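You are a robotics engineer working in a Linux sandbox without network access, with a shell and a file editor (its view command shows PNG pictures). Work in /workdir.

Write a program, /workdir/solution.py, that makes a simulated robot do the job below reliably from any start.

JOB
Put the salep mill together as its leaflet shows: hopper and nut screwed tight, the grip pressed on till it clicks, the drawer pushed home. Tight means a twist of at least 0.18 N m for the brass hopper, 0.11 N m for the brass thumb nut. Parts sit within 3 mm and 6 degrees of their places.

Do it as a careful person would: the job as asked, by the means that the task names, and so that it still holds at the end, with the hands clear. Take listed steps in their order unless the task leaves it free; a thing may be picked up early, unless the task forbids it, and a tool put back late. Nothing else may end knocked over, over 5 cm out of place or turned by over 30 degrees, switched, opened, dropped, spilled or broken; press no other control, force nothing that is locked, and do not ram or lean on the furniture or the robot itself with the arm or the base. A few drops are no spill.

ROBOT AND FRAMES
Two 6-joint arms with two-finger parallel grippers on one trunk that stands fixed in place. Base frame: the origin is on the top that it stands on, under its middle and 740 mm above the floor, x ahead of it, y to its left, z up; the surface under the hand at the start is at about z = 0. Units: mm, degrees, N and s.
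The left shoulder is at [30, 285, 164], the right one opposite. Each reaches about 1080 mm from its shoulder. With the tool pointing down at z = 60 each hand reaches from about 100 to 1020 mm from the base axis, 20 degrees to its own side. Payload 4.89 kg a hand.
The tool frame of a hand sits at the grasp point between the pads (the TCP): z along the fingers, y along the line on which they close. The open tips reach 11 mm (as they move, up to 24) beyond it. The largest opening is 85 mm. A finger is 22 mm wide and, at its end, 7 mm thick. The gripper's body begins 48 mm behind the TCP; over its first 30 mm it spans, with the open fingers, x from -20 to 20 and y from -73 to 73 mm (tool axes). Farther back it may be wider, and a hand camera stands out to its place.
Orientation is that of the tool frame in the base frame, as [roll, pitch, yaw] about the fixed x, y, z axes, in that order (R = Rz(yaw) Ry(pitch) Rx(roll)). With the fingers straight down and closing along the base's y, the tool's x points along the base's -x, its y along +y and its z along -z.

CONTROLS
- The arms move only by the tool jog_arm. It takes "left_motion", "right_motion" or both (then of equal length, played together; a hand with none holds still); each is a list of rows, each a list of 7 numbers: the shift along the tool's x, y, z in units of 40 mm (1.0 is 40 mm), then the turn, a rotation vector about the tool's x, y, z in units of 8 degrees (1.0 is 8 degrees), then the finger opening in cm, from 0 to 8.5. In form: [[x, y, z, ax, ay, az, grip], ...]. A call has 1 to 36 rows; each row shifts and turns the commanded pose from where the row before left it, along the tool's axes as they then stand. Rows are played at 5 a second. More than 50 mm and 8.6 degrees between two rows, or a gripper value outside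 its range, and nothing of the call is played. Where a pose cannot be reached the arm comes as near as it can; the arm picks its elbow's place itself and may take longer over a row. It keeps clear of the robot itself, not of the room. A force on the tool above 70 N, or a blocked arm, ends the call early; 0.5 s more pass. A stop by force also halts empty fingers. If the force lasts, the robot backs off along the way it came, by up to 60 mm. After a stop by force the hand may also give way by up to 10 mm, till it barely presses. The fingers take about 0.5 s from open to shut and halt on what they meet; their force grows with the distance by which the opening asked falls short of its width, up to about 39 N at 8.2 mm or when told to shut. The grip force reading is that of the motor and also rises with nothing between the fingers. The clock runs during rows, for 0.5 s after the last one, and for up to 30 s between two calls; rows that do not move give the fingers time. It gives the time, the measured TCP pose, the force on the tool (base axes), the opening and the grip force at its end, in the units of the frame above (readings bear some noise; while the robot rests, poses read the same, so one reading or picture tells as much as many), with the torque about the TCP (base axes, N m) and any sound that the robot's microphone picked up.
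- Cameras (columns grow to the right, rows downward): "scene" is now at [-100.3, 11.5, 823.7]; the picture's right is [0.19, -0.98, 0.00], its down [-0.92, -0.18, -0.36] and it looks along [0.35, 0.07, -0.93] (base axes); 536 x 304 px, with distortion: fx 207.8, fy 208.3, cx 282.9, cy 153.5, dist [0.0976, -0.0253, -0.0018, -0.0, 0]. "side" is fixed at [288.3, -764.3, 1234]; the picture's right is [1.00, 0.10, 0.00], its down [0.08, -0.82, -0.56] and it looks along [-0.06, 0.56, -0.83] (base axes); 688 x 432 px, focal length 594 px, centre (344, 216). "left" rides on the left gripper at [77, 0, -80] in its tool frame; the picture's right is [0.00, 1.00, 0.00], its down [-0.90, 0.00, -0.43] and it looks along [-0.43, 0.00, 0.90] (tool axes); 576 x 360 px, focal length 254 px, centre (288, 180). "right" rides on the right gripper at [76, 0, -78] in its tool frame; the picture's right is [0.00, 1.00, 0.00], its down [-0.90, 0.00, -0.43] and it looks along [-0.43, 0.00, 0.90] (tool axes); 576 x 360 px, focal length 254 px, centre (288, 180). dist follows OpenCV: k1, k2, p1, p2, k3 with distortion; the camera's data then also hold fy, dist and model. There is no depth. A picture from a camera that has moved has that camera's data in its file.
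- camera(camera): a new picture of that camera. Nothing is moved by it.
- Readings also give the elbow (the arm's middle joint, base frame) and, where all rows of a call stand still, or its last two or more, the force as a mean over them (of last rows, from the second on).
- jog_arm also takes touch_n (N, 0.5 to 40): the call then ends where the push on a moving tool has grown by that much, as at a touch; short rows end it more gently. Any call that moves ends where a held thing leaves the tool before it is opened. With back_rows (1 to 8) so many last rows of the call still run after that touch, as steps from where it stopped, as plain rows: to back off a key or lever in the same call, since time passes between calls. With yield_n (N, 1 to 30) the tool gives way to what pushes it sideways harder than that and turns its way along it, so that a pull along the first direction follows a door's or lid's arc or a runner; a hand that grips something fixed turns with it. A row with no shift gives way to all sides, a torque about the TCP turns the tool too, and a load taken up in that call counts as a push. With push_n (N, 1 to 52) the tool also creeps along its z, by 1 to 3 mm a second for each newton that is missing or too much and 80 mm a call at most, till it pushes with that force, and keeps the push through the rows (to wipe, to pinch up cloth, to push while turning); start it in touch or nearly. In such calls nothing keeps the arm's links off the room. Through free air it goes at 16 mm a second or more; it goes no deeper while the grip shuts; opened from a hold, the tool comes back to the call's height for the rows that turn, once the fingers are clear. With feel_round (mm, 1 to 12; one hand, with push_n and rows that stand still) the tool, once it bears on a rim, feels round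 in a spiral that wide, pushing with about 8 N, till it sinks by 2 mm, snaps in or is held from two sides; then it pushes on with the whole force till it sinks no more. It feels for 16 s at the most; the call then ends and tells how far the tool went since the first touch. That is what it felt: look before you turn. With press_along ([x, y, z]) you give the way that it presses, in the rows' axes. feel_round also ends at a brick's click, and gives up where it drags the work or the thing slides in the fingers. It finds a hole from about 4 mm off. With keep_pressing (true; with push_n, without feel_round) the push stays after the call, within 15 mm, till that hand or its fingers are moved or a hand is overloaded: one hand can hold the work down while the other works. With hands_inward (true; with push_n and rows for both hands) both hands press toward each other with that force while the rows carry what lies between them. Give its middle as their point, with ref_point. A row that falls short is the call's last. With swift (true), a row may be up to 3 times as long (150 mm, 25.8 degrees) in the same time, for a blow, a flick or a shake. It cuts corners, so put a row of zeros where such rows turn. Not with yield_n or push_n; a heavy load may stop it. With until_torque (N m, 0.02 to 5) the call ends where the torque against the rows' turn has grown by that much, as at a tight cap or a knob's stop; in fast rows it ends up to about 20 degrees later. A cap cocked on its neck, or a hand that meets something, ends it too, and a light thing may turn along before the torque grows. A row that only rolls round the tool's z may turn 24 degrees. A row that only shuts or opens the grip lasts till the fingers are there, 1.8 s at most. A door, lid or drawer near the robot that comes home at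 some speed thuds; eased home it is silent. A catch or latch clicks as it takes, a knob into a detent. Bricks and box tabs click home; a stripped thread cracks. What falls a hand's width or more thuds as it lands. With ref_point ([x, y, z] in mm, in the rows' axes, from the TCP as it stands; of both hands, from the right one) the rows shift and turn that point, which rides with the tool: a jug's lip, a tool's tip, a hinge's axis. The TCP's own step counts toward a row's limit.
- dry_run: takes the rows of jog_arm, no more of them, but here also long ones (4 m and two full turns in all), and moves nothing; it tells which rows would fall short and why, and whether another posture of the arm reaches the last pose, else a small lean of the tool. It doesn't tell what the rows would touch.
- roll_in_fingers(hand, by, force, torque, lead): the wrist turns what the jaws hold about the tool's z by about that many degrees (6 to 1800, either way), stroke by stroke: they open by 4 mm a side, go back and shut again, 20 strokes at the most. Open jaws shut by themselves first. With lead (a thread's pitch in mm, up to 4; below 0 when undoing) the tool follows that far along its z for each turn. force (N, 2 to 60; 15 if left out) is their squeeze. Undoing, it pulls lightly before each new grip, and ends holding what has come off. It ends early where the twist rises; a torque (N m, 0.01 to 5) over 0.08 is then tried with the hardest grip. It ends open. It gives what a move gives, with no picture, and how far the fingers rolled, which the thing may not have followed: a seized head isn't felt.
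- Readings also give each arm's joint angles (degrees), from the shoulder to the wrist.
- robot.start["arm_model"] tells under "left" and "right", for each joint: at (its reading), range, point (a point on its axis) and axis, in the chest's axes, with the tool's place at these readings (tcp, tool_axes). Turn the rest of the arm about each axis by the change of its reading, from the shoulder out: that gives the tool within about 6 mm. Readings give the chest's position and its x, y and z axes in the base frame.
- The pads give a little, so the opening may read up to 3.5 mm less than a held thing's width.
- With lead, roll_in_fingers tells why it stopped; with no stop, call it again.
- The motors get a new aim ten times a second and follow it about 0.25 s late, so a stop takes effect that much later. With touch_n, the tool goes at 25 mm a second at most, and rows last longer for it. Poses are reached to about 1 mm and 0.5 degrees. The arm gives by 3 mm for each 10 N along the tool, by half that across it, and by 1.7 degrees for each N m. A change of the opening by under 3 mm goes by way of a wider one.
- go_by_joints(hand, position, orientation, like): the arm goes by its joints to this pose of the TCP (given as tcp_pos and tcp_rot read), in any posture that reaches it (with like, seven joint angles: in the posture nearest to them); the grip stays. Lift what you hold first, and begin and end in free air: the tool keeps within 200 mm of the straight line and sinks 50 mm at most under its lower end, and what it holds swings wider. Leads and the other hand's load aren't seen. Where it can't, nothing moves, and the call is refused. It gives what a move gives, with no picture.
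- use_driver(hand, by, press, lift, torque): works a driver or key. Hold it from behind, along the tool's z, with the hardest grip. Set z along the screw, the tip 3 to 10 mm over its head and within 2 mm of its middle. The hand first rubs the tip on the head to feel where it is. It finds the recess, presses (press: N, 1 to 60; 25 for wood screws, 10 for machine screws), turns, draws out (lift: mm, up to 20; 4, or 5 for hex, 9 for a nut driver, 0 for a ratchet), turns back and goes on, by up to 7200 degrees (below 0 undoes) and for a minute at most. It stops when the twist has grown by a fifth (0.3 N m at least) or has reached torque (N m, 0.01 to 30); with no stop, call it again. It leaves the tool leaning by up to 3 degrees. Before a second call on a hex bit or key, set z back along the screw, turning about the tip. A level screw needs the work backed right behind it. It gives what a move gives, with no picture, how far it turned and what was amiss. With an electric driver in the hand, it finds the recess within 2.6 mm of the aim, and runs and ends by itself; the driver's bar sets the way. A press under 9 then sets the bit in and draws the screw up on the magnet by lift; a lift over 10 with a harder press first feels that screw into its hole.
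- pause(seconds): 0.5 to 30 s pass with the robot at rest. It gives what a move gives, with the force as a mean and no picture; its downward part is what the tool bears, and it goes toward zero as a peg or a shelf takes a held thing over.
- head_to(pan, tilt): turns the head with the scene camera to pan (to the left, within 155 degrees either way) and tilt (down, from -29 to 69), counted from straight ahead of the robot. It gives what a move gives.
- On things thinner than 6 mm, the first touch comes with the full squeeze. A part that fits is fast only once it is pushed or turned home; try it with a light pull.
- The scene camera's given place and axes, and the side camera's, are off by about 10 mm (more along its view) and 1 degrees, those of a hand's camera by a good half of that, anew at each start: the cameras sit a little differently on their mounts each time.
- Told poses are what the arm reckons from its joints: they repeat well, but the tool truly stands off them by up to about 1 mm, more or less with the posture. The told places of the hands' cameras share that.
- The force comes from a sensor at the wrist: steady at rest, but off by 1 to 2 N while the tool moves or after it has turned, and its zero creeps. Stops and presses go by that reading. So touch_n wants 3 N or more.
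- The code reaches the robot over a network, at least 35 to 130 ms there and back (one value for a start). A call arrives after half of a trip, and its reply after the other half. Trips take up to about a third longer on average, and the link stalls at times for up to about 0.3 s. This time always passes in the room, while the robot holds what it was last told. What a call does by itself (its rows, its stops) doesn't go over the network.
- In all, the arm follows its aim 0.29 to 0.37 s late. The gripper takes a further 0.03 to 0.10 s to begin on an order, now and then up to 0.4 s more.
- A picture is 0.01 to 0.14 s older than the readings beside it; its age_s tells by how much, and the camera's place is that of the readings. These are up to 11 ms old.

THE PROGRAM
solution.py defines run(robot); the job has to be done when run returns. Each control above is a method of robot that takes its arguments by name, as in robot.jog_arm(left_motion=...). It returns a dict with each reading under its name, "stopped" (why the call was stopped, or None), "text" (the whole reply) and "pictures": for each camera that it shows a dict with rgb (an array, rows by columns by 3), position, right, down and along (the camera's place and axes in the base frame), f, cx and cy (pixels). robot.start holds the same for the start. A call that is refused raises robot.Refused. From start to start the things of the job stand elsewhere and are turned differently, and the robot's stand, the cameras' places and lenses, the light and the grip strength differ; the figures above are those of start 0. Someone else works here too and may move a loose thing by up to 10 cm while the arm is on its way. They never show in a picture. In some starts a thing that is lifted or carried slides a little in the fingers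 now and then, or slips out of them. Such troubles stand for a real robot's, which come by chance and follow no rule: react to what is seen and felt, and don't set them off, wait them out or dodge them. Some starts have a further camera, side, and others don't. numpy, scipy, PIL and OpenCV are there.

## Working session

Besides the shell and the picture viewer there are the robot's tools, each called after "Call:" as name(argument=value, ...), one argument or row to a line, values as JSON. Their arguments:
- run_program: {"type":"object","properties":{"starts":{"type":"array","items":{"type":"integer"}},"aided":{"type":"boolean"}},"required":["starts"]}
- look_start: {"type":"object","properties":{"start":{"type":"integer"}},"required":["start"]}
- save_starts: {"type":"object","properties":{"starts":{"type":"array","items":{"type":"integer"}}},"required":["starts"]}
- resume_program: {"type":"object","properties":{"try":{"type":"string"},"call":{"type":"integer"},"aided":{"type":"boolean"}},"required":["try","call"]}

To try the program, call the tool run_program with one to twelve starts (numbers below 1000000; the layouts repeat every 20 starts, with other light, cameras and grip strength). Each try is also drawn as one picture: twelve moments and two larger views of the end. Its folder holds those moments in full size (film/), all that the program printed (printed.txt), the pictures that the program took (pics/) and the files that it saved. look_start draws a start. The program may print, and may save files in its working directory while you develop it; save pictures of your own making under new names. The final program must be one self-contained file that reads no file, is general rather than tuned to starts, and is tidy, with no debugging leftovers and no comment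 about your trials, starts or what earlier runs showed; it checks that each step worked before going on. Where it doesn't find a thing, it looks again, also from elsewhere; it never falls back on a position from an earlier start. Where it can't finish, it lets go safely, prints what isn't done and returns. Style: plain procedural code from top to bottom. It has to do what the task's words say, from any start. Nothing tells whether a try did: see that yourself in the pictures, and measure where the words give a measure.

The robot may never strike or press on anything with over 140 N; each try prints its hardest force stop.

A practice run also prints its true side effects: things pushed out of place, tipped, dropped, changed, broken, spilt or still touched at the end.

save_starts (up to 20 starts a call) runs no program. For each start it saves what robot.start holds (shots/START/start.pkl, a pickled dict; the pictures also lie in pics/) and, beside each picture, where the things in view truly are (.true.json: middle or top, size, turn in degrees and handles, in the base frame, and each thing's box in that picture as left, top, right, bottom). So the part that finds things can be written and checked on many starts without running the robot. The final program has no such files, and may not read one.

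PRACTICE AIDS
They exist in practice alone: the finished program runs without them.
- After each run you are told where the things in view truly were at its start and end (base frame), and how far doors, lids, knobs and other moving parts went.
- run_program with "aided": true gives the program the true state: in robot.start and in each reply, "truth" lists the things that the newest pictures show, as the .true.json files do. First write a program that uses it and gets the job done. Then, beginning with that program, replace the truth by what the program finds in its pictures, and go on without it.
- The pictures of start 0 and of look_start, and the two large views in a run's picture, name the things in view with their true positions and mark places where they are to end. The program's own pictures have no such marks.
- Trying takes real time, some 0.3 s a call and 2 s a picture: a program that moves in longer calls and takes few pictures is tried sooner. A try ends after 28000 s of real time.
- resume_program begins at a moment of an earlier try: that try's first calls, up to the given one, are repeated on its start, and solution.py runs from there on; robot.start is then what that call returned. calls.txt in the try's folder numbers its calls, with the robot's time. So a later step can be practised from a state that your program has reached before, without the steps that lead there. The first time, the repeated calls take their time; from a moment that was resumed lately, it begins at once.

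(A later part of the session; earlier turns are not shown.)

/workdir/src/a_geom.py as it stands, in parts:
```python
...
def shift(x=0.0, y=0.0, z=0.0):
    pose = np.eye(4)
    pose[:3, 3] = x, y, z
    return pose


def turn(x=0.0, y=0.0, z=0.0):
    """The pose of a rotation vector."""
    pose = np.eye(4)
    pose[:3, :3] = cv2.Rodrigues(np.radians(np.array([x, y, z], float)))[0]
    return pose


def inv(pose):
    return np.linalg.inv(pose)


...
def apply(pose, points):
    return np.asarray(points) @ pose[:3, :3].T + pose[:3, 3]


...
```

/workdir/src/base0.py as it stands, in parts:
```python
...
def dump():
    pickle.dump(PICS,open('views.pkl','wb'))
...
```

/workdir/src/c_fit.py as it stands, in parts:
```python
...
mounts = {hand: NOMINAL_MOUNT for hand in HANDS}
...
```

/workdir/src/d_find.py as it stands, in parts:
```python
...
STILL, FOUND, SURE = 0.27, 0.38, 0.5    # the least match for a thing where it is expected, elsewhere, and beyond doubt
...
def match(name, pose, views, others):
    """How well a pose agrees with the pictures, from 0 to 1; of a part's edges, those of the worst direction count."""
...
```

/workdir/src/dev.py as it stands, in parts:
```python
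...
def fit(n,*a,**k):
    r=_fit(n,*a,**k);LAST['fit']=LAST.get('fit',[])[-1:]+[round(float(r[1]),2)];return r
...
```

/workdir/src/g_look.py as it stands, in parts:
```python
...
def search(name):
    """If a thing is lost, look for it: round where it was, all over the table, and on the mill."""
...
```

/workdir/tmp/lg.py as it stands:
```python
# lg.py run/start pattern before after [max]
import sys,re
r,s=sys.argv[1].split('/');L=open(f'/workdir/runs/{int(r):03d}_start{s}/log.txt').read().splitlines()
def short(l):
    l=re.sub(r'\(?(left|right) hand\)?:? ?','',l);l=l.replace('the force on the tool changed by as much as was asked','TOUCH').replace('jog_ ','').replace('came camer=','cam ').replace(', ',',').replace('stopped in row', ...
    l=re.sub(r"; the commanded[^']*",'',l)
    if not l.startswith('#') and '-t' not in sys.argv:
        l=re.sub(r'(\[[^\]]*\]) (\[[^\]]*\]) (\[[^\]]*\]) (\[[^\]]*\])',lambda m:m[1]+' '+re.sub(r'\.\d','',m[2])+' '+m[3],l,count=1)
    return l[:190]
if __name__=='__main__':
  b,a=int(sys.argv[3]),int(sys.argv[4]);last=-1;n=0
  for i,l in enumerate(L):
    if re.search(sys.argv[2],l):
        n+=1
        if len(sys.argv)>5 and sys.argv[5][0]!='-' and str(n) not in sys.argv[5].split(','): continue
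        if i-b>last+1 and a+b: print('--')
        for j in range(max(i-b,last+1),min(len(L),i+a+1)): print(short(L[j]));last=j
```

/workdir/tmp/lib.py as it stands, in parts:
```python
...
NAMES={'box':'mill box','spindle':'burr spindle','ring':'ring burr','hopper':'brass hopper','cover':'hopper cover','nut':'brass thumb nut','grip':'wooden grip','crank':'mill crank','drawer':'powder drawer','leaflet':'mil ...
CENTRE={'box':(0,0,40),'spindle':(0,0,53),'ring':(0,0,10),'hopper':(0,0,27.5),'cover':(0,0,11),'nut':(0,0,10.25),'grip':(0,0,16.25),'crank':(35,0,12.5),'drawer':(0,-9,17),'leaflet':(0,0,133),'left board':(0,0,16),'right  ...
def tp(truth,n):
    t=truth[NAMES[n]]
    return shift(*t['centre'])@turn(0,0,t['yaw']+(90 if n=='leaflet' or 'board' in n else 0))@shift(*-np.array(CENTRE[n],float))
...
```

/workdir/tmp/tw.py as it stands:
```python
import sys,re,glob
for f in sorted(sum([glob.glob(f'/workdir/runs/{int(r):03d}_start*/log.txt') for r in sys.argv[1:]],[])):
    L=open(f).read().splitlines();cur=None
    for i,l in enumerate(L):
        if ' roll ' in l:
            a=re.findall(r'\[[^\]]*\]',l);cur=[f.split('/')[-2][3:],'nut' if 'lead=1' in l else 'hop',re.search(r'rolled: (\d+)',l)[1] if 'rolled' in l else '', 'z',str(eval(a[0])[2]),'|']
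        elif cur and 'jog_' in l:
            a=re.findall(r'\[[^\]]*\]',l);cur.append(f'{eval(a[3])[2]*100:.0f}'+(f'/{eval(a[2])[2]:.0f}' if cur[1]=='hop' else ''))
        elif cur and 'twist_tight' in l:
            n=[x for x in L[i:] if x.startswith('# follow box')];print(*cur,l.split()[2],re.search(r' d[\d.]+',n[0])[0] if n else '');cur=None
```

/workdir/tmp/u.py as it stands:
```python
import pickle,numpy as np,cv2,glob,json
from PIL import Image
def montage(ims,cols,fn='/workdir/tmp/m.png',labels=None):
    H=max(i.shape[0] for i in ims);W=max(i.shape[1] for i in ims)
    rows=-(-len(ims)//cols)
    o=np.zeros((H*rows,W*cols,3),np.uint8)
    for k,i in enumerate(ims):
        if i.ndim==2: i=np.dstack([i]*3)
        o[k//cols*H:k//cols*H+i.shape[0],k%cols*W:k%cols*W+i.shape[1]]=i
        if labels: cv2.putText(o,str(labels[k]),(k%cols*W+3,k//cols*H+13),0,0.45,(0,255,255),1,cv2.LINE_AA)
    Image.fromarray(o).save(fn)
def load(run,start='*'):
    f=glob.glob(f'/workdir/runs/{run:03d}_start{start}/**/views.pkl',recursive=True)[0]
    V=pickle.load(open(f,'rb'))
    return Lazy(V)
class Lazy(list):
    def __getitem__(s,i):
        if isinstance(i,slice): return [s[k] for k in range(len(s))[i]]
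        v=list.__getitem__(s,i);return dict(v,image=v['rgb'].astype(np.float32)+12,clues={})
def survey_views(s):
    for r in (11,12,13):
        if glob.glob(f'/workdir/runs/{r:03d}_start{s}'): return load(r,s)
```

```bash
cd /workdir && export OMP_NUM_THREADS=1 && ls runs/020_start70 2>&1 | head; grep -h REPORT runs/020_*/log.txt; python tmp/tw.py 20; python tmp/lg.py 20/60 "SETBACK" 14 3; python tmp/lg.py 20/62 "SETBACK" 5 2
```

```text
log.txt
pics
printed.txt
solution.py
# REPORT dra 0.5/0 spi 1.5/1 rin 0.0/0 hop 0.5/0 cov 1.4/0 cra 3.6/1 nut 2.4/1 gri 3.0/1 crank dir 1.0
# REPORT dra 1.0/0 spi 0.4/1 rin 1.0/0 hop 0.5/0 cov 0.1/0 cra 1.7/1 nut 1.2/1 gri 1.0/1 crank dir 0.0
# REPORT dra 0.2/0 spi 0.4/1 rin 1.0/0 hop 0.5/0 cov 0.1/0 cra 1.5/1 nut 1.3/1 gri 1.3/1 crank dir 0.0
# REPORT dra 0.9/0 spi 0.4/1 rin 1.0/0 hop 0.5/0 cov 0.1/0 cra 1.8/1 nut 1.2/1 gri 1.2/1 crank dir -2.0
# REPORT dra 0.3/0 spi 0.4/0 rin 1.0/0 hop 0.5/0 cov 0.1/0 cra 1.1/0 nut 0.8/0 gri 1.5/0 crank dir -1.0
# REPORT dra 1.0/0 spi 0.4/0 rin 1.0/0 hop 0.5/0 cov 0.1/0 cra 1.4/0 nut 0.8/0 gri 1.2/0 crank dir 0.0
# REPORT dra 1.0/0 spi 0.4/0 rin 1.0/0 hop 0.5/0 cov 0.1/0 cra 1.1/0 nut 0.8/0 gri 1.6/0 crank dir 0.0
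_start60 hop 702 z 122.2 | -2/0 -1/0 0/11 51/17 48/13 58/16 -4/-0 -3/0 True  d6.2
_start60 nut 707 z 180.5 | 0 0 -1 10 15 15 19 15 22 16 7 2 True  d0.4
_start62 hop 719 z 122.9 | -2/-0 -10/-1 -9/15 -7/15 -4/14 -2/13 -3/14 15/13 22/17 21/16 19/15 3/14 2/15 5/18 17/16 18/17 2/14 40/20 -7/12 45/18 48/18 29/2 -1/-0 True  d0.2
_start62 nut 607 z 180.4 | 0 0 -1 1 15 16 16 17 16 16 13 11 8 7 15 19 17 17 8 1 True  d0.1
_start63 hop 705 z 121.8 | 1/-0 -3/2 -2/17 18/16 6/13 2/14 -6/14 -17/13 -19/14 6/17 4/15 28/14 39/18 16/13 27/13 26/16 48/18 56/20 -1/0 2/0 True  d9.8
_start63 nut 788 z 179.7 | -1 -2 -2 0 10 4 0 9 13 11 14 17 20 20 19 0 True  d0.1
_start64 hop 704 z 122.1 | -2/-0 -1/0 -1/13 20/16 6/17 5/16 8/19 -8/13 10/18 10/19 9/17 28/14 27/16 28/16 24/0 -1/3 True  d0.7
_start64 nut 652 z 179.8 | 1 -1 -1 2 12 13 15 15 15 15 17 18 18 13 12 6 6 1 5 18 24 18 19 7 -4 True  d0.3
_start69 hop 725 z 122.2 | -4/-0 -9/0 -1/16 9/15 11/12 22/18 26/16 18/14 18/14 25/14 24/14 42/16 42/16 8/0 -2/-1 True  d5.0
_start69 nut 529 z 179.6 | -2 0 -1 0 16 13 16 14 15 17 8 1 True  d0.2
_start70 hop 702 z 122.1 | 0/0 9/2 1/12 28/16 42/15 41/15 33/3 -1/3 True  d1.3
_start72 hop 716 z 122.5 | 1/-0 6/2 15/12 19/15 32/16 21/13 34/17 28/18 17/1 -2/3 True  d1.0
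_start72 nut 541 z 180.9 | 0 0 0 6 18 16 17 15 15 22 14 25 24 1 True  d1.0
_start73 hop 708 z 122.0 | -1/-0 12/2 17/13 22/13 25/16 31/16 33/18 22/0 0/-0 True  d1.1
_start73 nut 631 z 180.1 | 1 1 1 1 9 17 14 15 15 17 16 26 30 27 0 True  d0.2
--
229 right=15 585.1 [418.0,-455.5,405.9] [-145,-0,175] [-1.5,-2.2,-1.0] 36.0 0.0 
230 left_=20 589.9 [294.2,-85.1,301.6] [179,-0,120] [0.2,0.0,0.4] 60.4 0.0 
231 cam left 589.9       view 63
# follow box [0.71] d1.1 [283.0,-67.3,-0.0] y-99.7 t0.0 ERR [-0.1,0.7,-0.0] true y-100.0 t0 
# sight_box [283.0,-67.4,-0.2] y-99.7 t0.1 0.56 
# sight_part nut [-2.1,2.3,160.6] y104.9 t0.4 0.71 
232 left_=20 595.4 [419.0,456.4,405.3] [144,-0,-175] [-2.8,0.5,3.2] 60.4 0.1 
233 right=14 599.0 [300.5,-76.9,301.6] [-179,0,149] [-3.9,-4.0,-2.4] 60.0 0.1 
234 cam right 599.0       view 64
# follow box [0.73] d1.0 [282.9,-68.3,-0.0] y-100.1 t0.0 ERR [-0.1,-0.3,-0.0] true y-100.0 t0 
# sight_box [282.8,-68.6,-0.1] y-100.2 t0.2 0.6 
# sight_part nut [-2.1,2.3,159.6] y105.0 t0.4 0.66 
235 right=20 604.3 [273.5,-50.8,300.9] [-179,0,-60] [2.0,2.3,0.7] 60.0 0.0 
236 cam right 604.3       view 65
# SETBACK the nut does not sit in its seat 
237 right=5 606.3 [285.3,-67.5,378.3] [180,-0,-89] [1.9,1.7,0.4] 60.0 0.0 
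238 cam right 606.3       view 66
# spot nut [287.8,-39.1,83.5] y-44.8 t94.3 0.30 ERR [2.1,38.1,-86.3] true y-143.0 t1 
--
82 cam left 233.1       view 27
# load spindle [0.55,0.56] [0.2,0.1,0.0] [-0.2,0.1,0.0]  ERR [0.2,0.8,-0.1] true y66.0 t0
83 left_=5 235.2 [224.4,248.8,212.2] [-180,0,-142] [0.8,-0.7,-2.5] 12.0 34.7 
84 left_=12 238.3 [228.4,-7.4,212.6] [-179,0,132] [0.6,-3.0,-2.0] 11.6 35.1 
85 cam left 238.3       view 28
# SETBACK the spindle sits askew in the fingers 
# load spindle [0.49,0.52] [0.0,0.0,0.0] [0.0,0.0,0.0]  ERR [0.3,-0.1,4.4] true y-15.0 t0
86 left_=2 239.8 [228.3,-7.1,213.3] [-179,0,132] [0.7,-2.7,-2.0] 11.6 34.9 
--
# follow nut [0.7] d5.5 [223.0,-214.9,2.1] y-1.3 t5.5 ERR [0.2,-0.4,2.3] true y-6.0 t0 
232 right=13 548.6 [220.9,-213.9,65.0] [-177,4,178] [-0.6,0.8,0.2] 36.0 0.1 
233 cam right 548.6       view 61
# follow nut [0.74] d5.5 [222.8,-214.4,0.0] y-1.3 t0.0 ERR [0.8,-0.4,0.3] true y-6.0 t0 
234 right=9 touch=6 551.5 [223.0,-214.0,32.8] [179,0,178] [-0.4,-0.7,0.6] 36.0 0.2 ['ST 9 TOUCH']
# SETBACK the met something on its way 
235 right=9 554.0 [222.7,-213.2,206.4] [179,0,178] [0.5,-0.7,-1.0] 36.0 0.1 
236 right=5 556.0 [222.1,-214.5,230.5] [180,0,-150] [0.1,0.1,-0.7] 60.0 0.1 
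```

```bash
cd /workdir && python tmp/lg.py 20/73 "SETBACK the hopper" 32 3 1; python tmp/lg.py 20/73 "SETBACK the hopper" 22 1 2
```

```text
--
125 left_=2 304.4 [164.0,-10.9,134.5] [-179,0,129] [-0.2,-0.4,-1.0] 56.2 23.4 
126 left_=2 305.6 [163.7,-9.7,134.9] [-179,0,129] [0.1,-0.3,-1.3] 56.2 22.9 
127 left_=2 306.7 [164.0,-11.1,134.8] [179,-0,129] [0.1,0.0,-1.6] 56.2 23.6 
128 left_=2 307.9 [163.9,-9.9,135.3] [179,-0,129] [-0.2,0.0,-1.6] 56.2 23.8 
129 left_=2 309.0 [163.8,-10.8,134.8] [179,0,129] [0.0,-0.3,-1.6] 56.2 23.7 
130 left_=9 touch=5 310.8 [163.9,-11.0,131.7] [179,0,129] [0.0,0.0,-1.2] 56.2 24.0 ['ST 6 TOUCH']
# height_over [0.4,-0.6,10.7] y0.1 t0.2 
131 left_=5 push_=8 feel_=3 328.6 [162.1,-5.8,124.0] [179,0,128] [6.3,-9.4,7.1] 56.2 24.0 ['the left tool went since the first touch: [-1.4,5.0,-1.7]']
132 left_=5 push_=8 330.3 [161.8,-4.9,123.9] [179,0,128] [4.9,-7.5,7.5] 56.2 23.7 
# height_over [-2.0,4.9,2.9] y-0.9 t0.8 
133 left_=3 332.7 [161.8,-4.9,123.9] [179,0,128] [0.0,-0.3,-0.7] 67.5 0.0 
134 left_=4 334.2 [160.1,-2.6,192.0] [179,0,128] [-0.2,-0.2,-0.4] 67.5 0.1 
135 cam left 334.2       view 41
# follow box [0.75] d5.3 [161.6,-4.9,0.0] y83.1 t0.0 ERR [0.6,0.1,0.0] true y83.0 t0 
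# sight_box [161.5,-4.9,0.2] y83.1 t0.1 0.7 
# sight_part hopper [4.7,1.7,76.4] y-91.4 t1.8 0.40 
136 left_=1 335.8 [160.0,-2.6,195.8] [179,0,128] [-0.1,-0.2,-0.5] 67.5 0.1 
137 left_=19 340.3 [417.1,457.4,404.6] [145,-0,-174] [-2.0,2.7,-2.4] 67.5 0.1 
138 right=19 344.9 [171.7,11.9,237.9] [179,-0,-120] [-0.6,3.4,-2.9] 60.1 0.1 
139 cam right 344.9       view 42
# follow box [0.83] d0.3 [161.5,-4.7,0.0] y83.2 t0.0 ERR [0.5,0.3,0.0] true y83.0 t0 
# sight_box [161.5,-4.7,0.4] y83.2 t0.0 0.74 
# sight_part hopper [5.8,1.5,73.6] y-92.6 t3.1 0.52 
140 right=19 350.3 [417.7,-456.7,405.2] [-145,0,175] [-0.1,1.7,-2.0] 60.1 0.1 
141 left_=18 354.7 [179.0,5.4,237.4] [179,-0,-149] [-1.6,4.4,-2.2] 60.8 0.1 
142 cam left 354.7       view 43
# follow box [0.8] d0.1 [161.5,-4.8,0.0] y83.1 t0.0 ERR [0.5,0.3,0.0] true y83.0 t0 
# sight_box [161.5,-4.8,0.4] y83.1 t0.1 0.75 
# sight_part hopper [5.2,2.4,73.9] y-91.8 t3.3 0.37 
143 left_=18 359.8 [418.2,456.8,405.5] [145,-0,-174] [-1.5,2.6,-2.3] 60.8 0.0 
144 right=18 364.2 [171.7,-21.9,236.5] [-179,0,120] [-0.2,-2.7,2.7] 60.1 0.1 
145 cam right 364.2       view 44
# SETBACK the hopper does not sit in its seat 
146 right=18 368.8 [416.9,-457.4,405.4] [-145,0,175] [-0.6,1.7,-1.0] 60.1 0.2 
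147 left_=19 373.4 [161.6,-3.7,292.6] [-179,0,60] [1.5,-2.4,0.6] 60.8 0.1 
148 cam left 373.4       view 45
--
# height_over [-3.7,4.0,3.8] y0.4 t0.6 
244 right=3 649.1 [158.9,-12.5,126.2] [-179,1,-21] [-0.7,0.3,-0.3] 68.2 0.1 
245 right=4 650.7 [159.6,-12.5,193.7] [-179,1,-21] [0.3,0.8,-0.9] 68.2 0.0 
246 cam right 650.7       view 82
# follow box [0.49,0.74,0.34] d6.0 [158.0,-12.0,-0.0] y82.7 t0.0 ERR [-1.0,-0.0,-0.0] true y83.0 t0 
# sight_box [158.0,-12.1,-0.0] y82.7 t0.0 0.69 
# sight_part hopper [-6.3,0.2,72.9] y44.4 t3.2 0.36 
247 right=25 657.5 [175.6,-21.6,236.6] [179,-0,149] [0.6,-7.8,5.6] 60.5 0.0 
248 cam right 657.5       view 83
# follow box [0.83] d0.6 [158.6,-12.1,0.0] y82.8 t0.0 ERR [-0.4,-0.1,0.0] true y83.0 t0 
# sight_box [158.6,-12.1,0.5] y82.8 t0.0 0.74 
# sight_part hopper [-5.4,-0.7,73.8] y44.1 t3.1 0.38 
249 right=18 662.4 [417.6,-456.1,405.9] [-145,-0,175] [1.0,-4.7,4.0] 60.5 0.0 
250 left_=21 667.4 [139.4,-20.8,236.7] [-179,0,29] [2.2,-3.2,1.6] 60.8 0.1 
251 left_=2 668.6 [141.8,-22.3,237.8] [-179,0,30] [2.1,-3.3,1.0] 60.8 0.0 
252 cam left 668.6       view 84
# follow box [0.8] d0.4 [158.7,-12.5,0.0] y82.6 t0.0 ERR [-0.3,-0.5,0.0] true y83.0 t0 
# sight_box [158.7,-12.5,0.4] y82.6 t0.0 0.75 
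# sight_part hopper [-6.3,2.6,74.3] y45.1 t3.5 0.49 
253 left_=21 674.2 [418.0,456.4,406.2] [145,0,-174] [-1.1,3.0,-1.5] 60.8 0.0 
254 right=29 680.8 [141.4,-23.1,236.8] [179,0,29] [0.4,0.5,-0.8] 60.5 0.1 
255 cam right 680.8       view 85
# SETBACK the hopper does not sit in its seat 
256 right=17 685.4 [159.0,-105.7,238.0] [-180,24,-90] [-0.3,-2.8,1.2] 60.5 0.1 
```

```bash
cd /workdir && export OMP_NUM_THREADS=1 && cat runs/020_start70/printed.txt | tail -5; tail -12 runs/020_start70/log.txt | cut -c1-200; ls -la --time-style=full-iso runs/020_start70 runs/020_start73 | cut -c24-; python - <<'E'
exec(open('/workdir/tmp/lib.py').read())
for s,n,ii in (('73','hopper',(41,44,82)),('60','nut',(61,62,63,65))):
    V=load(20,s)
    for i in ii:
        T=list.__getitem__(V,i)['truth'];B=inv(tp(T,'box'))
        print(s,i,[(m,apply(B,T[NAMES[m]]['centre']).round(1).tolist(),T[NAMES[m]]['tilt']) for m in (n,'spindle')])
E
grep -h "^# cpu" runs/020_*/log.txt
```

```text
Setback: the drawer missed its opening.
Setback: the spindle sits askew in the fingers.
Setback: the left hand met something on its way.
Setback: the left hand met something on its way.
Setback: the cover slipped out of the fingers.
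# height_over [0.6, -0.4, 12.0] y-0.1 t0.3 
317 jog_ right=5 push_=8 feel_=3 754.2 [346.4, 57.9, 184.7] [-179.9, 0.1, -133.1] [0.2, -0.2, 1.0] [0.03, 0.01, 0.01] 25.9 21.6 ['the right tool went since the first touch: [1.6, 1.7, -7.2]', 'stopped
318 jog_ right=5 push_=8 756.0 [346.5, 58.0, 184.6] [-179.9, 0.2, -133.1] [-0.5, -1.0, 7.4] [-0.02, 0.04, 0.01] 25.9 22.4 
# height_over [3.2, -0.6, 4.7] y-0.1 t0.3 
319 jog_ right=3 758.1 [346.5, 58.0, 184.6] [-179.9, 0.1, -133.1] [0.0, -0.3, -0.3] [0.05, -0.01, 0.01] 36.0 0.2 
320 jog_ right=2 759.3 [346.6, 58.5, 211.6] [-179.9, 0.2, -133.1] [0.2, 0.1, -0.4] [-0.01, 0.02, 0.01] 36.0 0.1 
321 came camer=right 759.3       view 84
# follow box [0.75] d0.3 [344.0, 56.1, 0.0] y-88.2 t0.0 ERR [0.1, 1.1, 0.0] true y-88.0 t0 
# sight_box [344.0, 56.1, 0.1] y-88.2 t0.1 0.62 
# sight_part nut [-1.4, 2.4, 157.3] y134.9 t0.5 0.74 
# STEP tighten_nut call 321 t 759.3
322 jog_ right=1 761.2 [346.5, 58.4, 216.4] [-179.9, 0.2, -133.1] [0.2, -0.2, -0.7] [0.03, 0.03, 0.0] 36.0 0.0 


nt  4096 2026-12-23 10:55:33.119831049 +0000 .
nt  4096 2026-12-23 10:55:38.271830817 +0000 ..
nt 20480 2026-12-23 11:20:08.463764793 +0000 .link
nt 46254 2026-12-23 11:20:09.103764764 +0000 log.txt
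nt  4096 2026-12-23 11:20:03.936744973 +0000 pics
nt   233 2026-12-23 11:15:00.235778635 +0000 printed.txt
nt 98967 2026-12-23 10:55:30.928869827 +0000 solution.py



nt      4096 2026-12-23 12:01:17.699653902 +0000 .
nt      4096 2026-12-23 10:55:38.271830817 +0000 ..
nt     10784 1970-01-01 00:00:00.000000000 +0000 calls.txt
nt      4096 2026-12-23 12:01:17.627653905 +0000 film
nt   1369925 1970-01-01 00:00:00.000000000 +0000 film.png
nt     72425 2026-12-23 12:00:04.339657197 +0000 log.txt
nt     16384 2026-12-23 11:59:57.607657499 +0000 pics
nt       256 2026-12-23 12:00:04.339657197 +0000 printed.txt
nt     98967 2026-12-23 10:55:08.847547608 +0000 solution.py
nt     38832 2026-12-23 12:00:04.403683762 +0000 states.pkl
nt 104463468 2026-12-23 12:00:04.399657194 +0000 views.pkl
73 41 [('hopper', [0.0, 0.0, 102.0], 0), ('spindle', [1.0, 0.1, 112.0], 0)]
73 44 [('hopper', [0.0, 0.0, 102.0], 0), ('spindle', [1.0, 0.1, 112.0], 0)]
73 82 [('hopper', [0.0, 0.0, 102.0], 0), ('spindle', [0.0, 0.0, 112.0], 0)]
60 61 [('nut', [0.0, -0.0, 179.0], 0), ('spindle', [-0.2, 1.0, 112.0], 2)]
60 62 [('nut', [-1.3, 1.8, 169.0], 1), ('spindle', [-1.2, 0.8, 112.0], 1)]
60 63 [('nut', [-1.3, 1.8, 169.0], 1), ('spindle', [-1.2, 0.8, 112.0], 1)]
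60 65 [('nut', [-1.3, 1.8, 169.0], 1), ('spindle', [-1.2, 0.8, 112.0], 1)]
# cpu 266.824717079
# cpu 247.468593659
# cpu 284.482718815
# cpu 290.967257416
# cpu 215.437196793
# cpu 213.237789561
# cpu 351.836275217
```

```bash
cd /workdir && python tmp/lg.py 20/70 "SETBACK the drawer" 16 0;  python tmp/lg.py 20/70 "SETBACK the (spindle|met|left)" 6 1; python tmp/lg.py 19/55 "SETBACK the drawer" 14 0
```

```text
--
64 left_=17 166.8 [191.7,73.8,181.1] [-179,-24,-89] [-1.4,-1.8,8.4] 4.0 17.9 
65 cam left 166.8       view 21
# load drawer [0.45,0.49] [-0.7,0.2,-0.2] [0.0,-0.6,0.5]  ERR [-0.6,-2.3,7.8] true y-90.0 t10
# follow box [0.75] d1.2 [337.9,54.8,0.0] y-89.7 t0.0 ERR [-0.1,-0.2,0.0] true y-90.0 t0 
# follow cover [0.74] d1.3 [394.9,-100.8,10.0] y-0.2 t0.0 ERR [0.9,-0.8,0.0] true y8.0 t0 
66 left_=7 169.7 [193.4,72.2,114.1] [-179,-24,-89] [-1.5,-1.7,8.5] 4.0 18.8 
67 left_=10 touch=6 172.6 [193.5,71.9,74.9] [179,-25,-89] [0.1,0.3,1.6] 4.3 18.1 
68 cam left 172.6       view 22
# load drawer [0.41,0.48] [0.5,-1.0,-1.3] [1.2,-0.5,0.2]  ERR [-2.2,-1.4,3.8] true y-88.0 t9
# follow box [0.63] d0.3 [338.0,54.9,0.0] y-89.4 t0.0 ERR [-0.0,-0.1,0.0] true y-90.0 t0 
69 left_=16 touch=5 174.5 [197.3,72.6,73.7] [178,-25,-88] [-0.6,0.1,-0.6] 4.3 18.3 ['ST 5 TOUCH']
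70 left_=2 175.8 [193.1,72.3,73.8] [178,-25,-88] [-0.4,0.1,-0.8] 4.3 18.1 
71 left_=16 touch=5 177.5 [199.7,72.0,74.5] [178,-25,-88] [1.0,-0.4,0.7] 4.3 18.1 ['ST 5 TOUCH']
72 left_=3 179.0 [193.4,72.6,74.8] [178,-25,-88] [1.2,-0.4,1.1] 4.3 18.5 
73 left_=16 touch=5 180.9 [203.9,73.3,72.3] [178,-25,-88] [-0.3,-0.3,-0.7] 4.3 18.8 ['ST 6 TOUCH']
74 left_=3 182.3 [193.3,71.1,71.4] [178,-25,-88] [-0.3,-0.4,-0.3] 4.3 18.6 
# SETBACK the drawer missed its opening 
--
# follow spindle [0.5] d0.4 [357.5,420.2,0.0] y-1.4 t0.0 ERR [0.5,0.2,0.0] true y-114.0 t0 
100 left_=4 240.1 [358.1,419.9,123.6] [179,-0,178] [0.4,-0.1,-0.1] 22.1 0.1 
101 left_=10 touch=6 242.9 [357.1,420.5,83.1] [-179,0,178] [0.0,-0.1,0.6] 22.1 0.1 
102 left_=3 244.6 [357.1,420.5,83.2] [-179,0,178] [0.6,-0.4,0.5] 12.0 21.5 
103 left_=5 246.4 [356.9,420.4,127.8] [-179,0,178] [-0.4,0.4,-1.1] 5.5 19.8 
104 cam left 246.4       view 29
# SETBACK the spindle sits askew in the fingers 
# load spindle [0.35,0.36] [0.0,0.0,0.0] [-0.0,0.0,0.0]  ERR [-0.7,0.1,42.7] true y-112.0 t1
--
112 left_=2 259.4 [332.1,67.4,232.0] [-179,22,136] [0.5,-1.7,-4.2] 5.5 20.4 
113 cam left 259.4       view 32
# load spindle [0.48,0.5] [0.2,-0.0,0.0] [0.0,0.1,0.0]  ERR [-7.2,5.9,19.3] true y-152.0 t20
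# follow box [0.67] d0.3 [344.6,54.8,0.0] y-89.3 t0.0 ERR [-0.4,-0.2,0.0] true y-89.0 t0 
114 left_=2 261.1 [332.5,67.2,215.7] [-179,22,136] [0.4,-1.6,-4.7] 5.5 20.5 
115 left_=10 touch=6 263.4 [332.3,66.8,189.6] [-179,22,136] [-0.3,0.0,1.2] 5.5 20.4 ['ST 8 TOUCH']
# SETBACK the met something on its way 
116 left_=3 264.8 [331.8,67.5,232.6] [-179,22,136] [0.4,0.1,-1.0] 5.5 20.3 
--
124 left_=3 286.1 [334.6,43.1,244.1] [178,15,-134] [-0.5,1.3,6.6] 5.5 20.5 
125 cam left 286.1       view 35
# load spindle [0.5,0.51] [0.5,-0.4,0.0] [0.3,0.2,-0.0]  ERR [-0.4,-0.2,10.9] true y-61.0 t9
# follow box [0.73] d0.6 [344.7,54.9,0.0] y-89.7 t0.0 ERR [-0.3,-0.1,0.0] true y-89.0 t0 
126 left_=3 287.9 [335.0,44.3,226.3] [177,15,-134] [0.1,1.6,7.9] 5.5 20.9 
127 left_=10 touch=6 290.6 [335.5,44.1,193.4] [177,15,-134] [-0.5,0.0,-2.1] 5.5 20.8 ['ST 10 TOUCH']
# SETBACK the met something on its way 
128 left_=3 292.1 [335.6,44.0,244.3] [177,15,-134] [-0.3,0.0,-2.4] 5.5 20.7 
--
78 cam left 292.2       view 28
# load drawer [0.57,0.56] [0.3,0.3,0.1] [-0.8,0.3,0.1]  ERR [-0.3,0.2,0.7] true y-80.0 t0
# follow box [0.71] d0.0 [237.0,1.1,0.0] y-80.5 t0.0 ERR [-1.0,0.1,0.0] true y-80.0 t0 
79 left_=7 294.6 [111.1,-21.3,98.5] [-177,10,10] [1.8,4.8,-1.9] 58.4 28.7 
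80 left_=10 touch=6 297.3 [111.2,-21.5,58.0] [-176,10,9] [-0.8,0.5,-0.1] 58.4 29.3 
81 cam left 297.3       view 29
# load drawer [0.54,0.54] [-0.1,0.1,-0.0] [-0.3,-0.1,0.1]  ERR [0.1,0.0,1.0] true y-81.0 t1
# follow box [0.71] d0.0 [237.0,1.1,0.0] y-80.5 t0.0 ERR [-1.0,0.1,0.0] true y-80.0 t0 
82 left_=15 touch=5 299.2 [116.5,-20.2,58.2] [-176,10,10] [0.5,-0.1,-0.7] 58.4 28.6 ['ST 5 TOUCH']
83 left_=2 300.3 [110.3,-21.2,57.8] [-176,10,10] [0.6,-0.2,-0.9] 58.4 28.4 
84 left_=15 touch=5 302.0 [119.3,-19.4,59.3] [-176,10,10] [-0.3,0.0,-0.2] 58.4 28.4 ['ST 5 TOUCH']
85 left_=3 303.3 [110.2,-21.1,59.9] [-176,10,10] [-0.1,0.3,-0.5] 58.4 28.7 
86 left_=15 touch=5 306.3 [146.1,-15.6,57.2] [-176,10,10] [0.9,0.2,0.2] 58.4 29.0 ['ST 12 TOUCH']
87 left_=7 308.4 [110.4,-20.2,56.3] [-176,10,10] [1.0,0.2,2.5] 58.4 29.0 
# SETBACK the drawer missed its opening 
```

```bash
cd /workdir && for f in runs/019_*/log.txt runs/020_*/log.txt; do awk -v F=$f '/^# STEP/{s=$4 $3} /height_over/{h=$3 $4 $5; if(p){print F,s,p,"->",h;p=""}} /feel_=3/{i=index($0,"first touch"); p=h " " substr($0,i+12,110)}' $f; done | sed 's/runs\///; s/\/log.txt//; s/insert//' | cut -c1-190
```

```text
019_start48 hopper [-0.2,-0.8,9.6]  [-1.6, 0.0, -0.3]', 'stopped in row 5 (left hand): it sank and bears again, or is held from two sides; the co -> [-1.5,-1.1,4.2]
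019_start48 nut [0.0,-0.2,13.1]  [1.1, 2.6, -6.5]', 'stopped in row 5 (left hand): it sank and bears again, or is held from two sides; the com -> [0.1,2.2,6.4]
019_start51 nut [0.2,0.6,13.2]  [-1.3, 0.6, -6.6]', 'stopped in row 5 (right hand): it sank and bears again, or is held from two sides; the c -> [-0.9,0.3,6.7]
019_start54 nut [0.4,0.2,13.0]  [-2.0, 1.1, -6.7]', 'stopped in row 5 (right hand): it sank and bears again, or is held from two sides; the c -> [0.5,2.0,5.9]
019_start55 hopper [-0.2,0.0,9.4]  [-1.4, 1.1, -4.6]', 'stopped in row 5 (left hand): it sank and bears again, or is held from two sides; the co -> [-1.8,-0.1,4.3]
019_start55 nut [0.1,0.5,12.8]  [2.2, -2.4, -6.5]', 'stopped in row 5 (left hand): it sank and bears again, or is held from two sides; the co -> [3.6,-0.3,6.5]
019_start56 nut [0.2,-0.2,13.1]  [-0.2, 2.8, -6.5]', 'stopped in row 5 (right hand): it sank and bears again, or is held from two sides; the c -> [2.5,1.2,6.7]
019_start57 nut [0.1,-0.1,12.9]  [-1.8, 1.2, -6.5]', 'stopped in row 5 (right hand): it sank and bears again, or is held from two sides; the c -> [0.6,2.1,6.4]
019_start58 hopper [-0.5,-0.0,9.6]  [-5.2, 0.4, -0.1]', 'stopped in row 5 (left hand): it sank and bears again, or is held from two sides; the co -> [-4.6,-2.0,4.2]
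019_start58 nut [-0.2,0.2,12.7]  [-1.0, 0.5, -6.5]', 'stopped in row 5 (right hand): it sank and bears again, or is held from two sides; the c -> [-1.4,0.0,6.4]
019_start59 nut [0.6,0.4,13.3]  [1.1, 1.0, -7.4]', 'stopped in row 5 (right hand): it sank and bears again, or is held from two sides; the co -> [3.2,-0.2,5.6]
020_start60 nut [0.0,0.4,13.2]  [2.4, 1.7, -6.5]', 'stopped in row 5 (right hand): it sank and bears again, or is held from two sides; the co -> [2.9,2.0,6.7]
020_start60 nut [0.5,-0.1,13.4]  [0.9, -2.4, -1.5]'] -> [2.1,-0.5,5.8]
020_start69 hopper [-0.4,-0.3,10.2]  [1.4, 1.1, -5.5]', 'stopped in row 5 (left hand): it sank and bears again, or is held from two sides; the com -> [-1.0,1.7,4.6]
020_start69 nut [0.6,-0.3,13.6]  [0.2, -0.3, -6.5]', 'stopped in row 5 (left hand): it sank and bears again, or is held from two sides; the co -> [0.9,0.3,6.8]
020_start70 spindle [-0.5,-0.1,11.8]  [-0.6, 3.2, -11.2]', 'stopped in row 5 (left hand): it sank and bears again, or is held from two sides; the c -> [2.7,0.3,0.6]
020_start70 nut [0.6,-0.4,12.0]  [1.6, 1.7, -7.2]', 'stopped in row 5 (right hand): it sank and bears again, or is held from two sides; the co -> [3.2,-0.6,4.7]
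020_start72 hopper [0.1,0.3,8.7]  [0.6, -0.6, -0.9]', 'stopped in row 5 (left hand): it sank and bears again, or is held from two sides; the co -> [0.7,0.1,3.7]
020_start73 hopper [0.4,-0.6,10.7]  [-1.4, 5.0, -1.7]'] -> [-2.0,4.9,2.9]
020_start73 hopper [-0.7,-0.1,10.0]  [-1.8, -5.1, -0.6]', 'stopped in row 5 (right hand): it sank and bears again, or is held from two sides; the  -> [-3.7,4.0,3.8]
020_start73 nut [-0.0,-0.2,13.1]  [-0.1, -0.2, -6.9]', 'stopped in row 5 (right hand): it sank and bears again, or is held from two sides; the  -> [-0.2,-0.4,6.0]
```

```bash
cd /workdir && cat tmp/loads.py; cat tmp/u.py | head -50; grep -h "^# load" runs/01[679]_*/log.txt runs/020_*/log.txt | python -c "
import sys,re,numpy as np
L=[l for l in sys.stdin if 'ERR' in l]
n=0
for l in L:
    e=np.array(eval(re.search(r'ERR (\[.*?\])',l)[1]))
    if np.abs(e).max()>2.6: n+=1;print(l.strip().replace(', ',',')[7:])
print(n,len(L))"
```

```text
import sys,re,glob,numpy as np,collections
C=collections.Counter()
for f in sorted(sum([glob.glob(f'/workdir/runs/{int(r):03d}_start*/log.txt') for r in sys.argv[1:]],[])):
    g='';o=[];k=0
    for l in open(f):
        if l.startswith('# choose_grasp') and 'None' not in l: g=re.search(r' y(\S+) t(\S+)',l);g=f'y{float(g[1]):.0f}p{180-float(g[2]):.0f}';k=0
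        if 'view ' in l: v=l.split()[-1]
        m=re.match(r'# load (\w+) (\[.*?\]) (\[.*?\]) (\[.*?\])  ERR (\[.*?\]) true \S+ t(\d+)',l)
        if m:
            C[m[1]]+=1;s,d,r,e=[np.array(eval(m[i])) for i in(2,3,4,5)];k+=1
            if max(np.linalg.norm(d),np.linalg.norm(r)/1.5,np.linalg.norm(e)/1.8)>1.5 and k<4: o.append(f"{m[1][:3]}{v}#{k} {g} s{s.max():.2f} d{np.linalg.norm(d):.0f}/{np.linalg.norm(r):.0f} e{np.linalg.norm(e):.0f}")
    if o: print(f.split('/')[-2],'; '.join(o[:14]))
print(C)
import pickle,numpy as np,cv2,glob,json
from PIL import Image
def montage(ims,cols,fn='/workdir/tmp/m.png',labels=None):
    H=max(i.shape[0] for i in ims);W=max(i.shape[1] for i in ims)
    rows=-(-len(ims)//cols)
    o=np.zeros((H*rows,W*cols,3),np.uint8)
    for k,i in enumerate(ims):
        if i.ndim==2: i=np.dstack([i]*3)
        o[k//cols*H:k//cols*H+i.shape[0],k%cols*W:k%cols*W+i.shape[1]]=i
        if labels: cv2.putText(o,str(labels[k]),(k%cols*W+3,k//cols*H+13),0,0.45,(0,255,255),1,cv2.LINE_AA)
    Image.fromarray(o).save(fn)
def load(run,start='*'):
    f=glob.glob(f'/workdir/runs/{run:03d}_start{start}/**/views.pkl',recursive=True)[0]
    V=pickle.load(open(f,'rb'))
    return Lazy(V)
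class Lazy(list):
    def __getitem__(s,i):
        if isinstance(i,slice): return [s[k] for k in range(len(s))[i]]
        v=list.__getitem__(s,i);return dict(v,image=v['rgb'].astype(np.float32)+12,clues={})
def survey_views(s):
    for r in (11,12,13):
        if glob.glob(f'/workdir/runs/{r:03d}_start{s}'): return load(r,s)
spindle [0.49,0.65] [-0.3,-0.5,2.6] [-0.0,1.7,0.0]  ERR [1.6,0.5,-2.9] true y-95.0 t0
crank [0.49,0.5] [-0.1,0.9,-0.1] [-0.0,0.1,0.4]  ERR [1.9,-3.7,0.9] true y35.0 t1
crank [0.31,0.32] [-2.1,0.4,-0.8] [-0.0,2.0,0.3]  ERR [0.9,-6.7,1.4] true y17.0 t2
crank [0.43,0.47] [-0.0,0.1,-0.0] [-0.0,0.0,0.1]  ERR [-0.1,-6.6,1.0] true y17.0 t1
crank [0.38,0.39] [-0.0,0.2,-0.1] [0.0,-0.1,-0.1]  ERR [0.4,-4.6,2.4] true y165.0 t4
crank [0.42,0.41] [-7.6,0.8,-5.4] [-0.1,-15.0,-0.2]  ERR [-5.8,8.6,-2.2] true y-70.0 t90
drawer [0.49,0.52] [-0.0,-0.2,0.5] [-0.3,0.1,-0.5]  ERR [-0.5,-1.3,4.0] true y165.0 t3
crank [0.38,0.33] [-4.5,0.6,8.6] [-0.1,10.5,0.8]  ERR [0.8,7.1,-14.4] true y36.0 t1
crank [0.19,0.18] [1.8,0.1,-1.6] [-0.1,13.4,0.8]  ERR [2.1,-3.3,10.0] true y165.0 t2
crank [0.39,0.39] [0.1,0.1,0.1] [0.0,0.0,-0.2]  ERR [-0.5,-3.6,10.1] true y160.0 t15
crank [0.34,0.34] [0.0,0.2,0.0] [0.0,0.1,-0.2]  ERR [-1.1,-3.1,9.9] true y160.0 t15
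crank [0.31,0.32] [-0.5,0.4,6.8] [-0.1,10.0,-0.0]  ERR [4.3,5.4,7.6] true y-113.0 t13
crank [0.38,0.39] [0.2,0.4,0.1] [-0.1,0.2,-0.5]  ERR [5.0,1.9,8.7] true y-130.0 t23
crank [0.41,0.41] [-0.2,-0.2,-0.0] [-0.0,0.0,0.2]  ERR [5.2,2.4,8.1] true y-130.0 t23
crank [0.31,0.27] [0.1,-0.2,-0.0] [0.0,-0.1,0.1]  ERR [1.5,5.8,10.7] true y-71.0 t27
crank [0.33,0.3] [0.1,0.0,0.0] [-0.1,-0.0,-0.0]  ERR [1.5,6.4,10.1] true y-71.0 t27
crank [0.18,0.17] [2.0,-0.1,-1.6] [-0.1,11.4,1.1]  ERR [-1.8,-2.5,8.1] true y114.0 t0
crank [0.42,0.43] [-0.1,-0.0,0.0] [-0.1,-0.0,-0.0]  ERR [-2.9,2.1,8.5] true y42.0 t11
crank [0.43,0.41] [-0.1,-0.0,0.0] [-0.0,-0.0,-0.0]  ERR [-2.7,1.7,8.1] true y42.0 t11
crank [0.34,0.31] [-0.1,0.1,0.1] [-0.1,0.1,0.3]  ERR [-1.5,-2.3,7.4] true y131.0 t11
crank [0.38,0.38] [0.1,0.0,0.2] [-0.1,0.1,0.1]  ERR [-1.5,-2.6,7.0] true y132.0 t11
crank [0.32,0.34] [5.2,0.9,1.8] [0.0,10.5,-0.8]  ERR [4.5,0.4,11.6] true y-96.0 t12
crank [0.4,0.41] [-0.1,0.1,-0.1] [0.0,-0.1,-0.2]  ERR [4.9,-1.8,10.9] true y-99.0 t22
crank [0.28,0.27] [0.0,0.1,-0.1] [0.0,-0.2,0.0]  ERR [4.3,-1.9,10.7] true y-99.0 t22
grip [0.31,0.24] [-5.5,0.4,-0.3] [-0.1,-3.3,0.0]  ERR [1.8,0.7,-46.1] true y-40.0 t11
grip [0.41,0.4] [-0.0,0.2,-0.0] [-0.1,0.0,-0.0]  ERR [-1.1,-0.7,-46.6] true y67.0 t14
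grip [0.49,0.38] [-0.1,-0.0,-0.0] [0.0,-0.0,0.0]  ERR [-1.2,-0.7,-46.9] true y67.0 t14
grip [0.46,0.46] [0.1,-0.0,0.1] [-0.0,-0.1,-0.0]  ERR [0.3,-0.4,-46.7] true y172.0 t14
grip [0.53,0.43] [-0.2,-0.0,-0.0] [-0.1,0.1,-0.0]  ERR [0.2,-0.6,-46.5] true y172.0 t14
grip [0.47,0.41] [0.1,-0.0,0.0] [-0.0,-0.1,-0.0]  ERR [-0.2,-0.5,-46.8] true y112.0 t14
grip [0.49,0.39] [-0.2,0.0,-0.1] [-0.0,0.1,-0.0]  ERR [-0.6,-0.1,-46.8] true y112.0 t14
grip [0.31,0.3] [-7.4,-0.1,4.7] [0.0,-6.9,0.0]  ERR [1.4,-4.4,-51.5] true y-178.0 t4
grip [0.4,0.43] [-0.2,-0.0,-0.0] [-0.0,-0.1,-0.0]  ERR [-0.5,1.7,-51.7] true y-179.0 t11
grip [0.29,0.21] [-4.1,-0.1,3.3] [-0.0,-2.5,-0.0]  ERR [0.4,-1.5,-55.6] true y-178.0 t11
grip [0.19,0.21] [-1.0,0.1,-0.3] [0.0,-0.9,-0.0]  ERR [-0.6,0.2,-55.7] true y-74.0 t14
grip [0.2,0.16] [-0.0,0.0,-0.0] [0.0,-0.0,-0.0]  ERR [-0.9,-1.1,-54.9] true y-73.0 t15
grip [0.19,0.16] [-0.1,-0.1,-0.0] [0.0,-0.1,0.0]  ERR [-0.0,-1.2,-55.6] true y32.0 t15
grip [0.17,0.16] [-0.1,-0.0,-0.0] [0.0,-0.0,0.0]  ERR [0.6,-1.0,-55.6] true y32.0 t15
drawer [0.38,0.41] [-4.7,0.4,0.5] [0.1,4.3,-0.1]  ERR [2.8,2.7,-0.2] true y130.0 t2
ring [0.49,0.52] [-0.1,-0.4,0.1] [-0.1,0.0,0.3]  ERR [-0.4,0.3,2.9] true y117.0 t0
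ring [0.48,0.53] [-0.2,0.1,0.1] [-0.1,0.2,0.1]  ERR [-0.3,0.2,3.2] true y86.0 t2
ring [0.5,0.5] [-0.0,0.0,-0.1] [-0.0,0.0,-0.2]  ERR [0.0,0.7,3.0] true y86.0 t2
crank [0.39,0.31] [2.5,0.3,-1.4] [-0.1,14.7,0.8]  ERR [0.0,2.9,-6.2] true y-36.0 t2
crank [0.57,0.66] [-0.3,-1.9,0.5] [0.1,-0.2,-0.3]  ERR [3.2,-15.6,-0.0] true y17.0 t90
drawer [0.42,0.43] [0.2,0.0,-0.2] [-0.2,-0.1,0.1]  ERR [-0.4,0.1,2.8] true y9.0 t0
drawer [0.64,0.65] [-0.5,-0.7,0.1] [0.5,-0.2,-0.6]  ERR [-0.6,0.5,2.7] true y118.0 t8
spindle [0.49,0.52] [0.0,0.0,0.0] [0.0,0.0,0.0]  ERR [0.3,-0.1,4.4] true y-15.0 t0
spindle [0.52,0.58] [-1.6,-0.1,3.3] [0.0,0.6,0.0]  ERR [0.1,-0.3,-3.2] true y10.0 t0
spindle [0.56,0.55] [0.1,-0.4,0.0] [0.3,0.1,0.1]  ERR [0.6,-0.7,-3.4] true y10.0 t0
drawer [0.48,0.57] [-1.4,0.7,3.1] [0.1,0.5,-0.2]  ERR [-0.4,1.4,2.9] true y165.0 t4
drawer [0.45,0.49] [-0.7,0.2,-0.2] [0.0,-0.6,0.5]  ERR [-0.6,-2.3,7.8] true y-90.0 t10
drawer [0.41,0.48] [0.5,-1.0,-1.3] [1.2,-0.5,0.2]  ERR [-2.2,-1.4,3.8] true y-88.0 t9
drawer [0.51,0.51] [0.2,0.0,0.0] [0.1,-0.3,-0.1]  ERR [-0.2,-0.6,5.6] true y-89.0 t1
drawer [0.53,0.53] [0.4,-0.7,-0.0] [1.0,0.5,0.3]  ERR [-0.9,-0.6,3.7] true y-89.0 t2
spindle [0.35,0.36] [0.0,0.0,0.0] [-0.0,0.0,0.0]  ERR [-0.7,0.1,42.7] true y-112.0 t1
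spindle [0.39,0.44] [23.0,0.4,8.7] [-0.1,21.2,0.1]  ERR [-4.7,1.7,30.7] true y-140.0 t0
spindle [0.41,0.39] [0.3,-0.3,8.8] [0.1,1.5,-0.0]  ERR [-6.9,5.6,19.1] true y-153.0 t18
spindle [0.48,0.5] [0.2,-0.0,0.0] [0.0,0.1,0.0]  ERR [-7.2,5.9,19.3] true y-152.0 t20
spindle [0.36,0.42] [-8.1,-3.2,12.3] [1.9,-7.9,-0.3]  ERR [-2.0,-0.7,11.1] true y-61.0 t17
spindle [0.5,0.51] [0.5,-0.4,0.0] [0.3,0.2,-0.0]  ERR [-0.4,-0.2,10.9] true y-61.0 t9
60 852
```

```bash
cd /workdir && export OMP_NUM_THREADS=1 OPENBLAS_NUM_THREADS=1 && cat > tmp/cl.py <<'E'
exec(open('/workdir/tmp/lib.py').read())
import time
def old(name,in_hand,own):
    pose, score = fit(name, in_hand, own, [0.7, 0.7, 0.4, 1.5, 0.7, 1], (4, 3, 2, 2))
    slides = [(0, 0, 0)] + [(x, z, angle) for x in (-5, 0, 5) for z in (0, 6) for angle in (-12, 0, 12)] * bool(score < FOUND)
    slid, better = max((fit(name, shift(x, 0, z + 15) @ turn(y=angle) @ shift(z=-15) @ in_hand, own, [5, 0.7, 5, 1.5, 10, 1],
                            (10, 7, 5, 3, 2, 2)) for x, z, angle in slides), key=lambda found: found[1])
    pose = slid if better > score + 0.05 else pose
    return pose,match(name,pose,own,[])
def new(name,in_hand,own):
    pose = fit(name, in_hand, own, [0.7, 0.7, 0.4, 1.5, 0.7, 1], (4, 3, 2, 2))[0]
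    score=match(name,pose,own,[])
    slides = [(0, 0, 0)] + [(x, z, angle) for x in (-5, 0, 5) for z in (0, 6) for angle in (-12, 0, 12)] * bool(score < FOUND)
    P=[fit(name, shift(x, 0, z + 15) @ turn(y=angle) @ shift(z=-15) @ in_hand, own, [5, 0.7, 5, 1.5, 10, 1],(10, 7, 5, 3, 2, 2))[0] for x, z, angle in slides]
    slid,better=max(((p,match(name,p,own,[])) for p in P),key=lambda f:f[1])
    return (slid,better) if better>score+0.05 else (pose,score)
R=[]
for f in sorted(sum([glob.glob(f'/workdir/runs/{int(r):03d}_start*/views.pkl') for r in sys.argv[2:]],[])):
    V=Lazy(pickle.load(open(f,'rb')))
    for i in range(len(V)):
        u=list.__getitem__(V,i)
        if not u['held'] or u['by'][-1] not in('pick','fetch','insert','lower_into_seat','slide_drawer_in'): continue
        v=V[i];n,ih=v['held'][0];own=[dict(v,tool=np.eye(4),held=[])];mounts.update(v['mounts'])
        e=lambda p:np.linalg.norm(apply(v['tool']@p,CENTRE[n])-v['truth'][NAMES[n]]['centre'])
        a,b=old(n,ih,own),new(n,ih,own)
        R.append((f.split('/')[-2],i,n,e(ih),e(a[0]),a[1],e(b[0]),b[1]))
pickle.dump(R,open(sys.argv[1],'wb'))
E
(timeout 570 python tmp/cl.py /tmp/r1.pkl 16 20 & timeout 570 python tmp/cl.py /tmp/r2.pkl 17 19; wait); python - <<'E'
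import pickle,numpy as np
R=pickle.load(open('/tmp/r1.pkl','rb'))+pickle.load(open('/tmp/r2.pkl','rb'))
for r in R:
    if abs(r[4]-r[6])>1 and r[3]<30: print(*r[:3],*np.round(r[3:],2))
for n in set(r[2] for r in R):
    A=np.array([r[3:] for r in R if r[2]==n and r[3]<30]);g=A[A[:,1]<2.5]
    print(n,len(A),np.percentile(A[:,1],[50,90,98]).round(1),np.percentile(A[:,3],[50,90,98]).round(1),np.percentile(g[:,2],[0,5,50]).round(2))
E
```

```text
016_start0 17 drawer 3.15 2.93 0.42 1.05 0.51
016_start0 88 crank 6.92 6.87 0.33 12.5 0.4
016_start0 89 crank 6.68 6.6 0.35 14.81 0.44
016_start12 65 ring 0.26 0.36 0.48 2.19 0.55
020_start62 28 spindle 4.41 4.26 0.25 2.17 0.48
020_start63 42 ring 0.4 0.44 0.42 1.56 0.49
020_start64 38 spindle 0.61 0.69 0.49 1.95 0.54
017_start1 65 crank 2.61 3.16 0.33 10.96 0.49
017_start1 78 crank 6.57 2.07 0.5 3.22 0.51
017_start10 24 drawer 4.47 4.29 0.33 1.86 0.46
017_start10 37 drawer 2.5 1.3 0.42 2.55 0.38
017_start10 111 crank 10.82 10.71 0.22 4.66 0.28
017_start10 115 crank 10.43 10.26 0.22 14.01 0.27
017_start10 116 crank 9.72 9.94 0.24 12.03 0.29
017_start10 123 crank 3.68 8.66 0.28 3.8 0.24
017_start10 129 crank 9.91 12.5 0.29 9.96 0.3
017_start10 301 grip 1.54 0.17 0.61 1.55 0.57
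017_start6 38 spindle 0.65 0.71 0.36 4.43 0.46
017_start6 49 ring 3.16 3.0 0.42 0.86 0.48
017_start6 50 ring 3.41 3.2 0.42 1.92 0.51
017_start6 103 grip 0.12 0.08 0.57 1.48 0.64
017_start7 81 crank 2.92 2.88 0.31 0.79 0.51
spindle 99 [0.7 1.9 3.3] [0.8 2.2 3.3] [0.36 0.41 0.52]
nut 92 [0.7 1.1 2. ] [0.7 1.1 2. ] [0.51 0.57 0.67]
hopper 93 [0.8 1.3 1.5] [0.8 1.3 1.5] [0.41 0.46 0.57]
ring 88 [0.8 1.6 3. ] [0.8 1.6 2.2] [0.41 0.44 0.57]
cover 79 [0.7 1.1 1.5] [0.7 1.1 1.5] [0.52 0.6  0.7 ]
grip 142 [0.7 1.6 1.9] [0.7 1.6 2. ] [0.46 0.51 0.63]
drawer 109 [1.2 2.4 2.8] [1.1 2.2 2.8] [0.26 0.31 0.44]
crank 106 [ 1.2 10.3 12.5] [ 1.2 10.8 14.7] [0.49 0.52 0.66]
```

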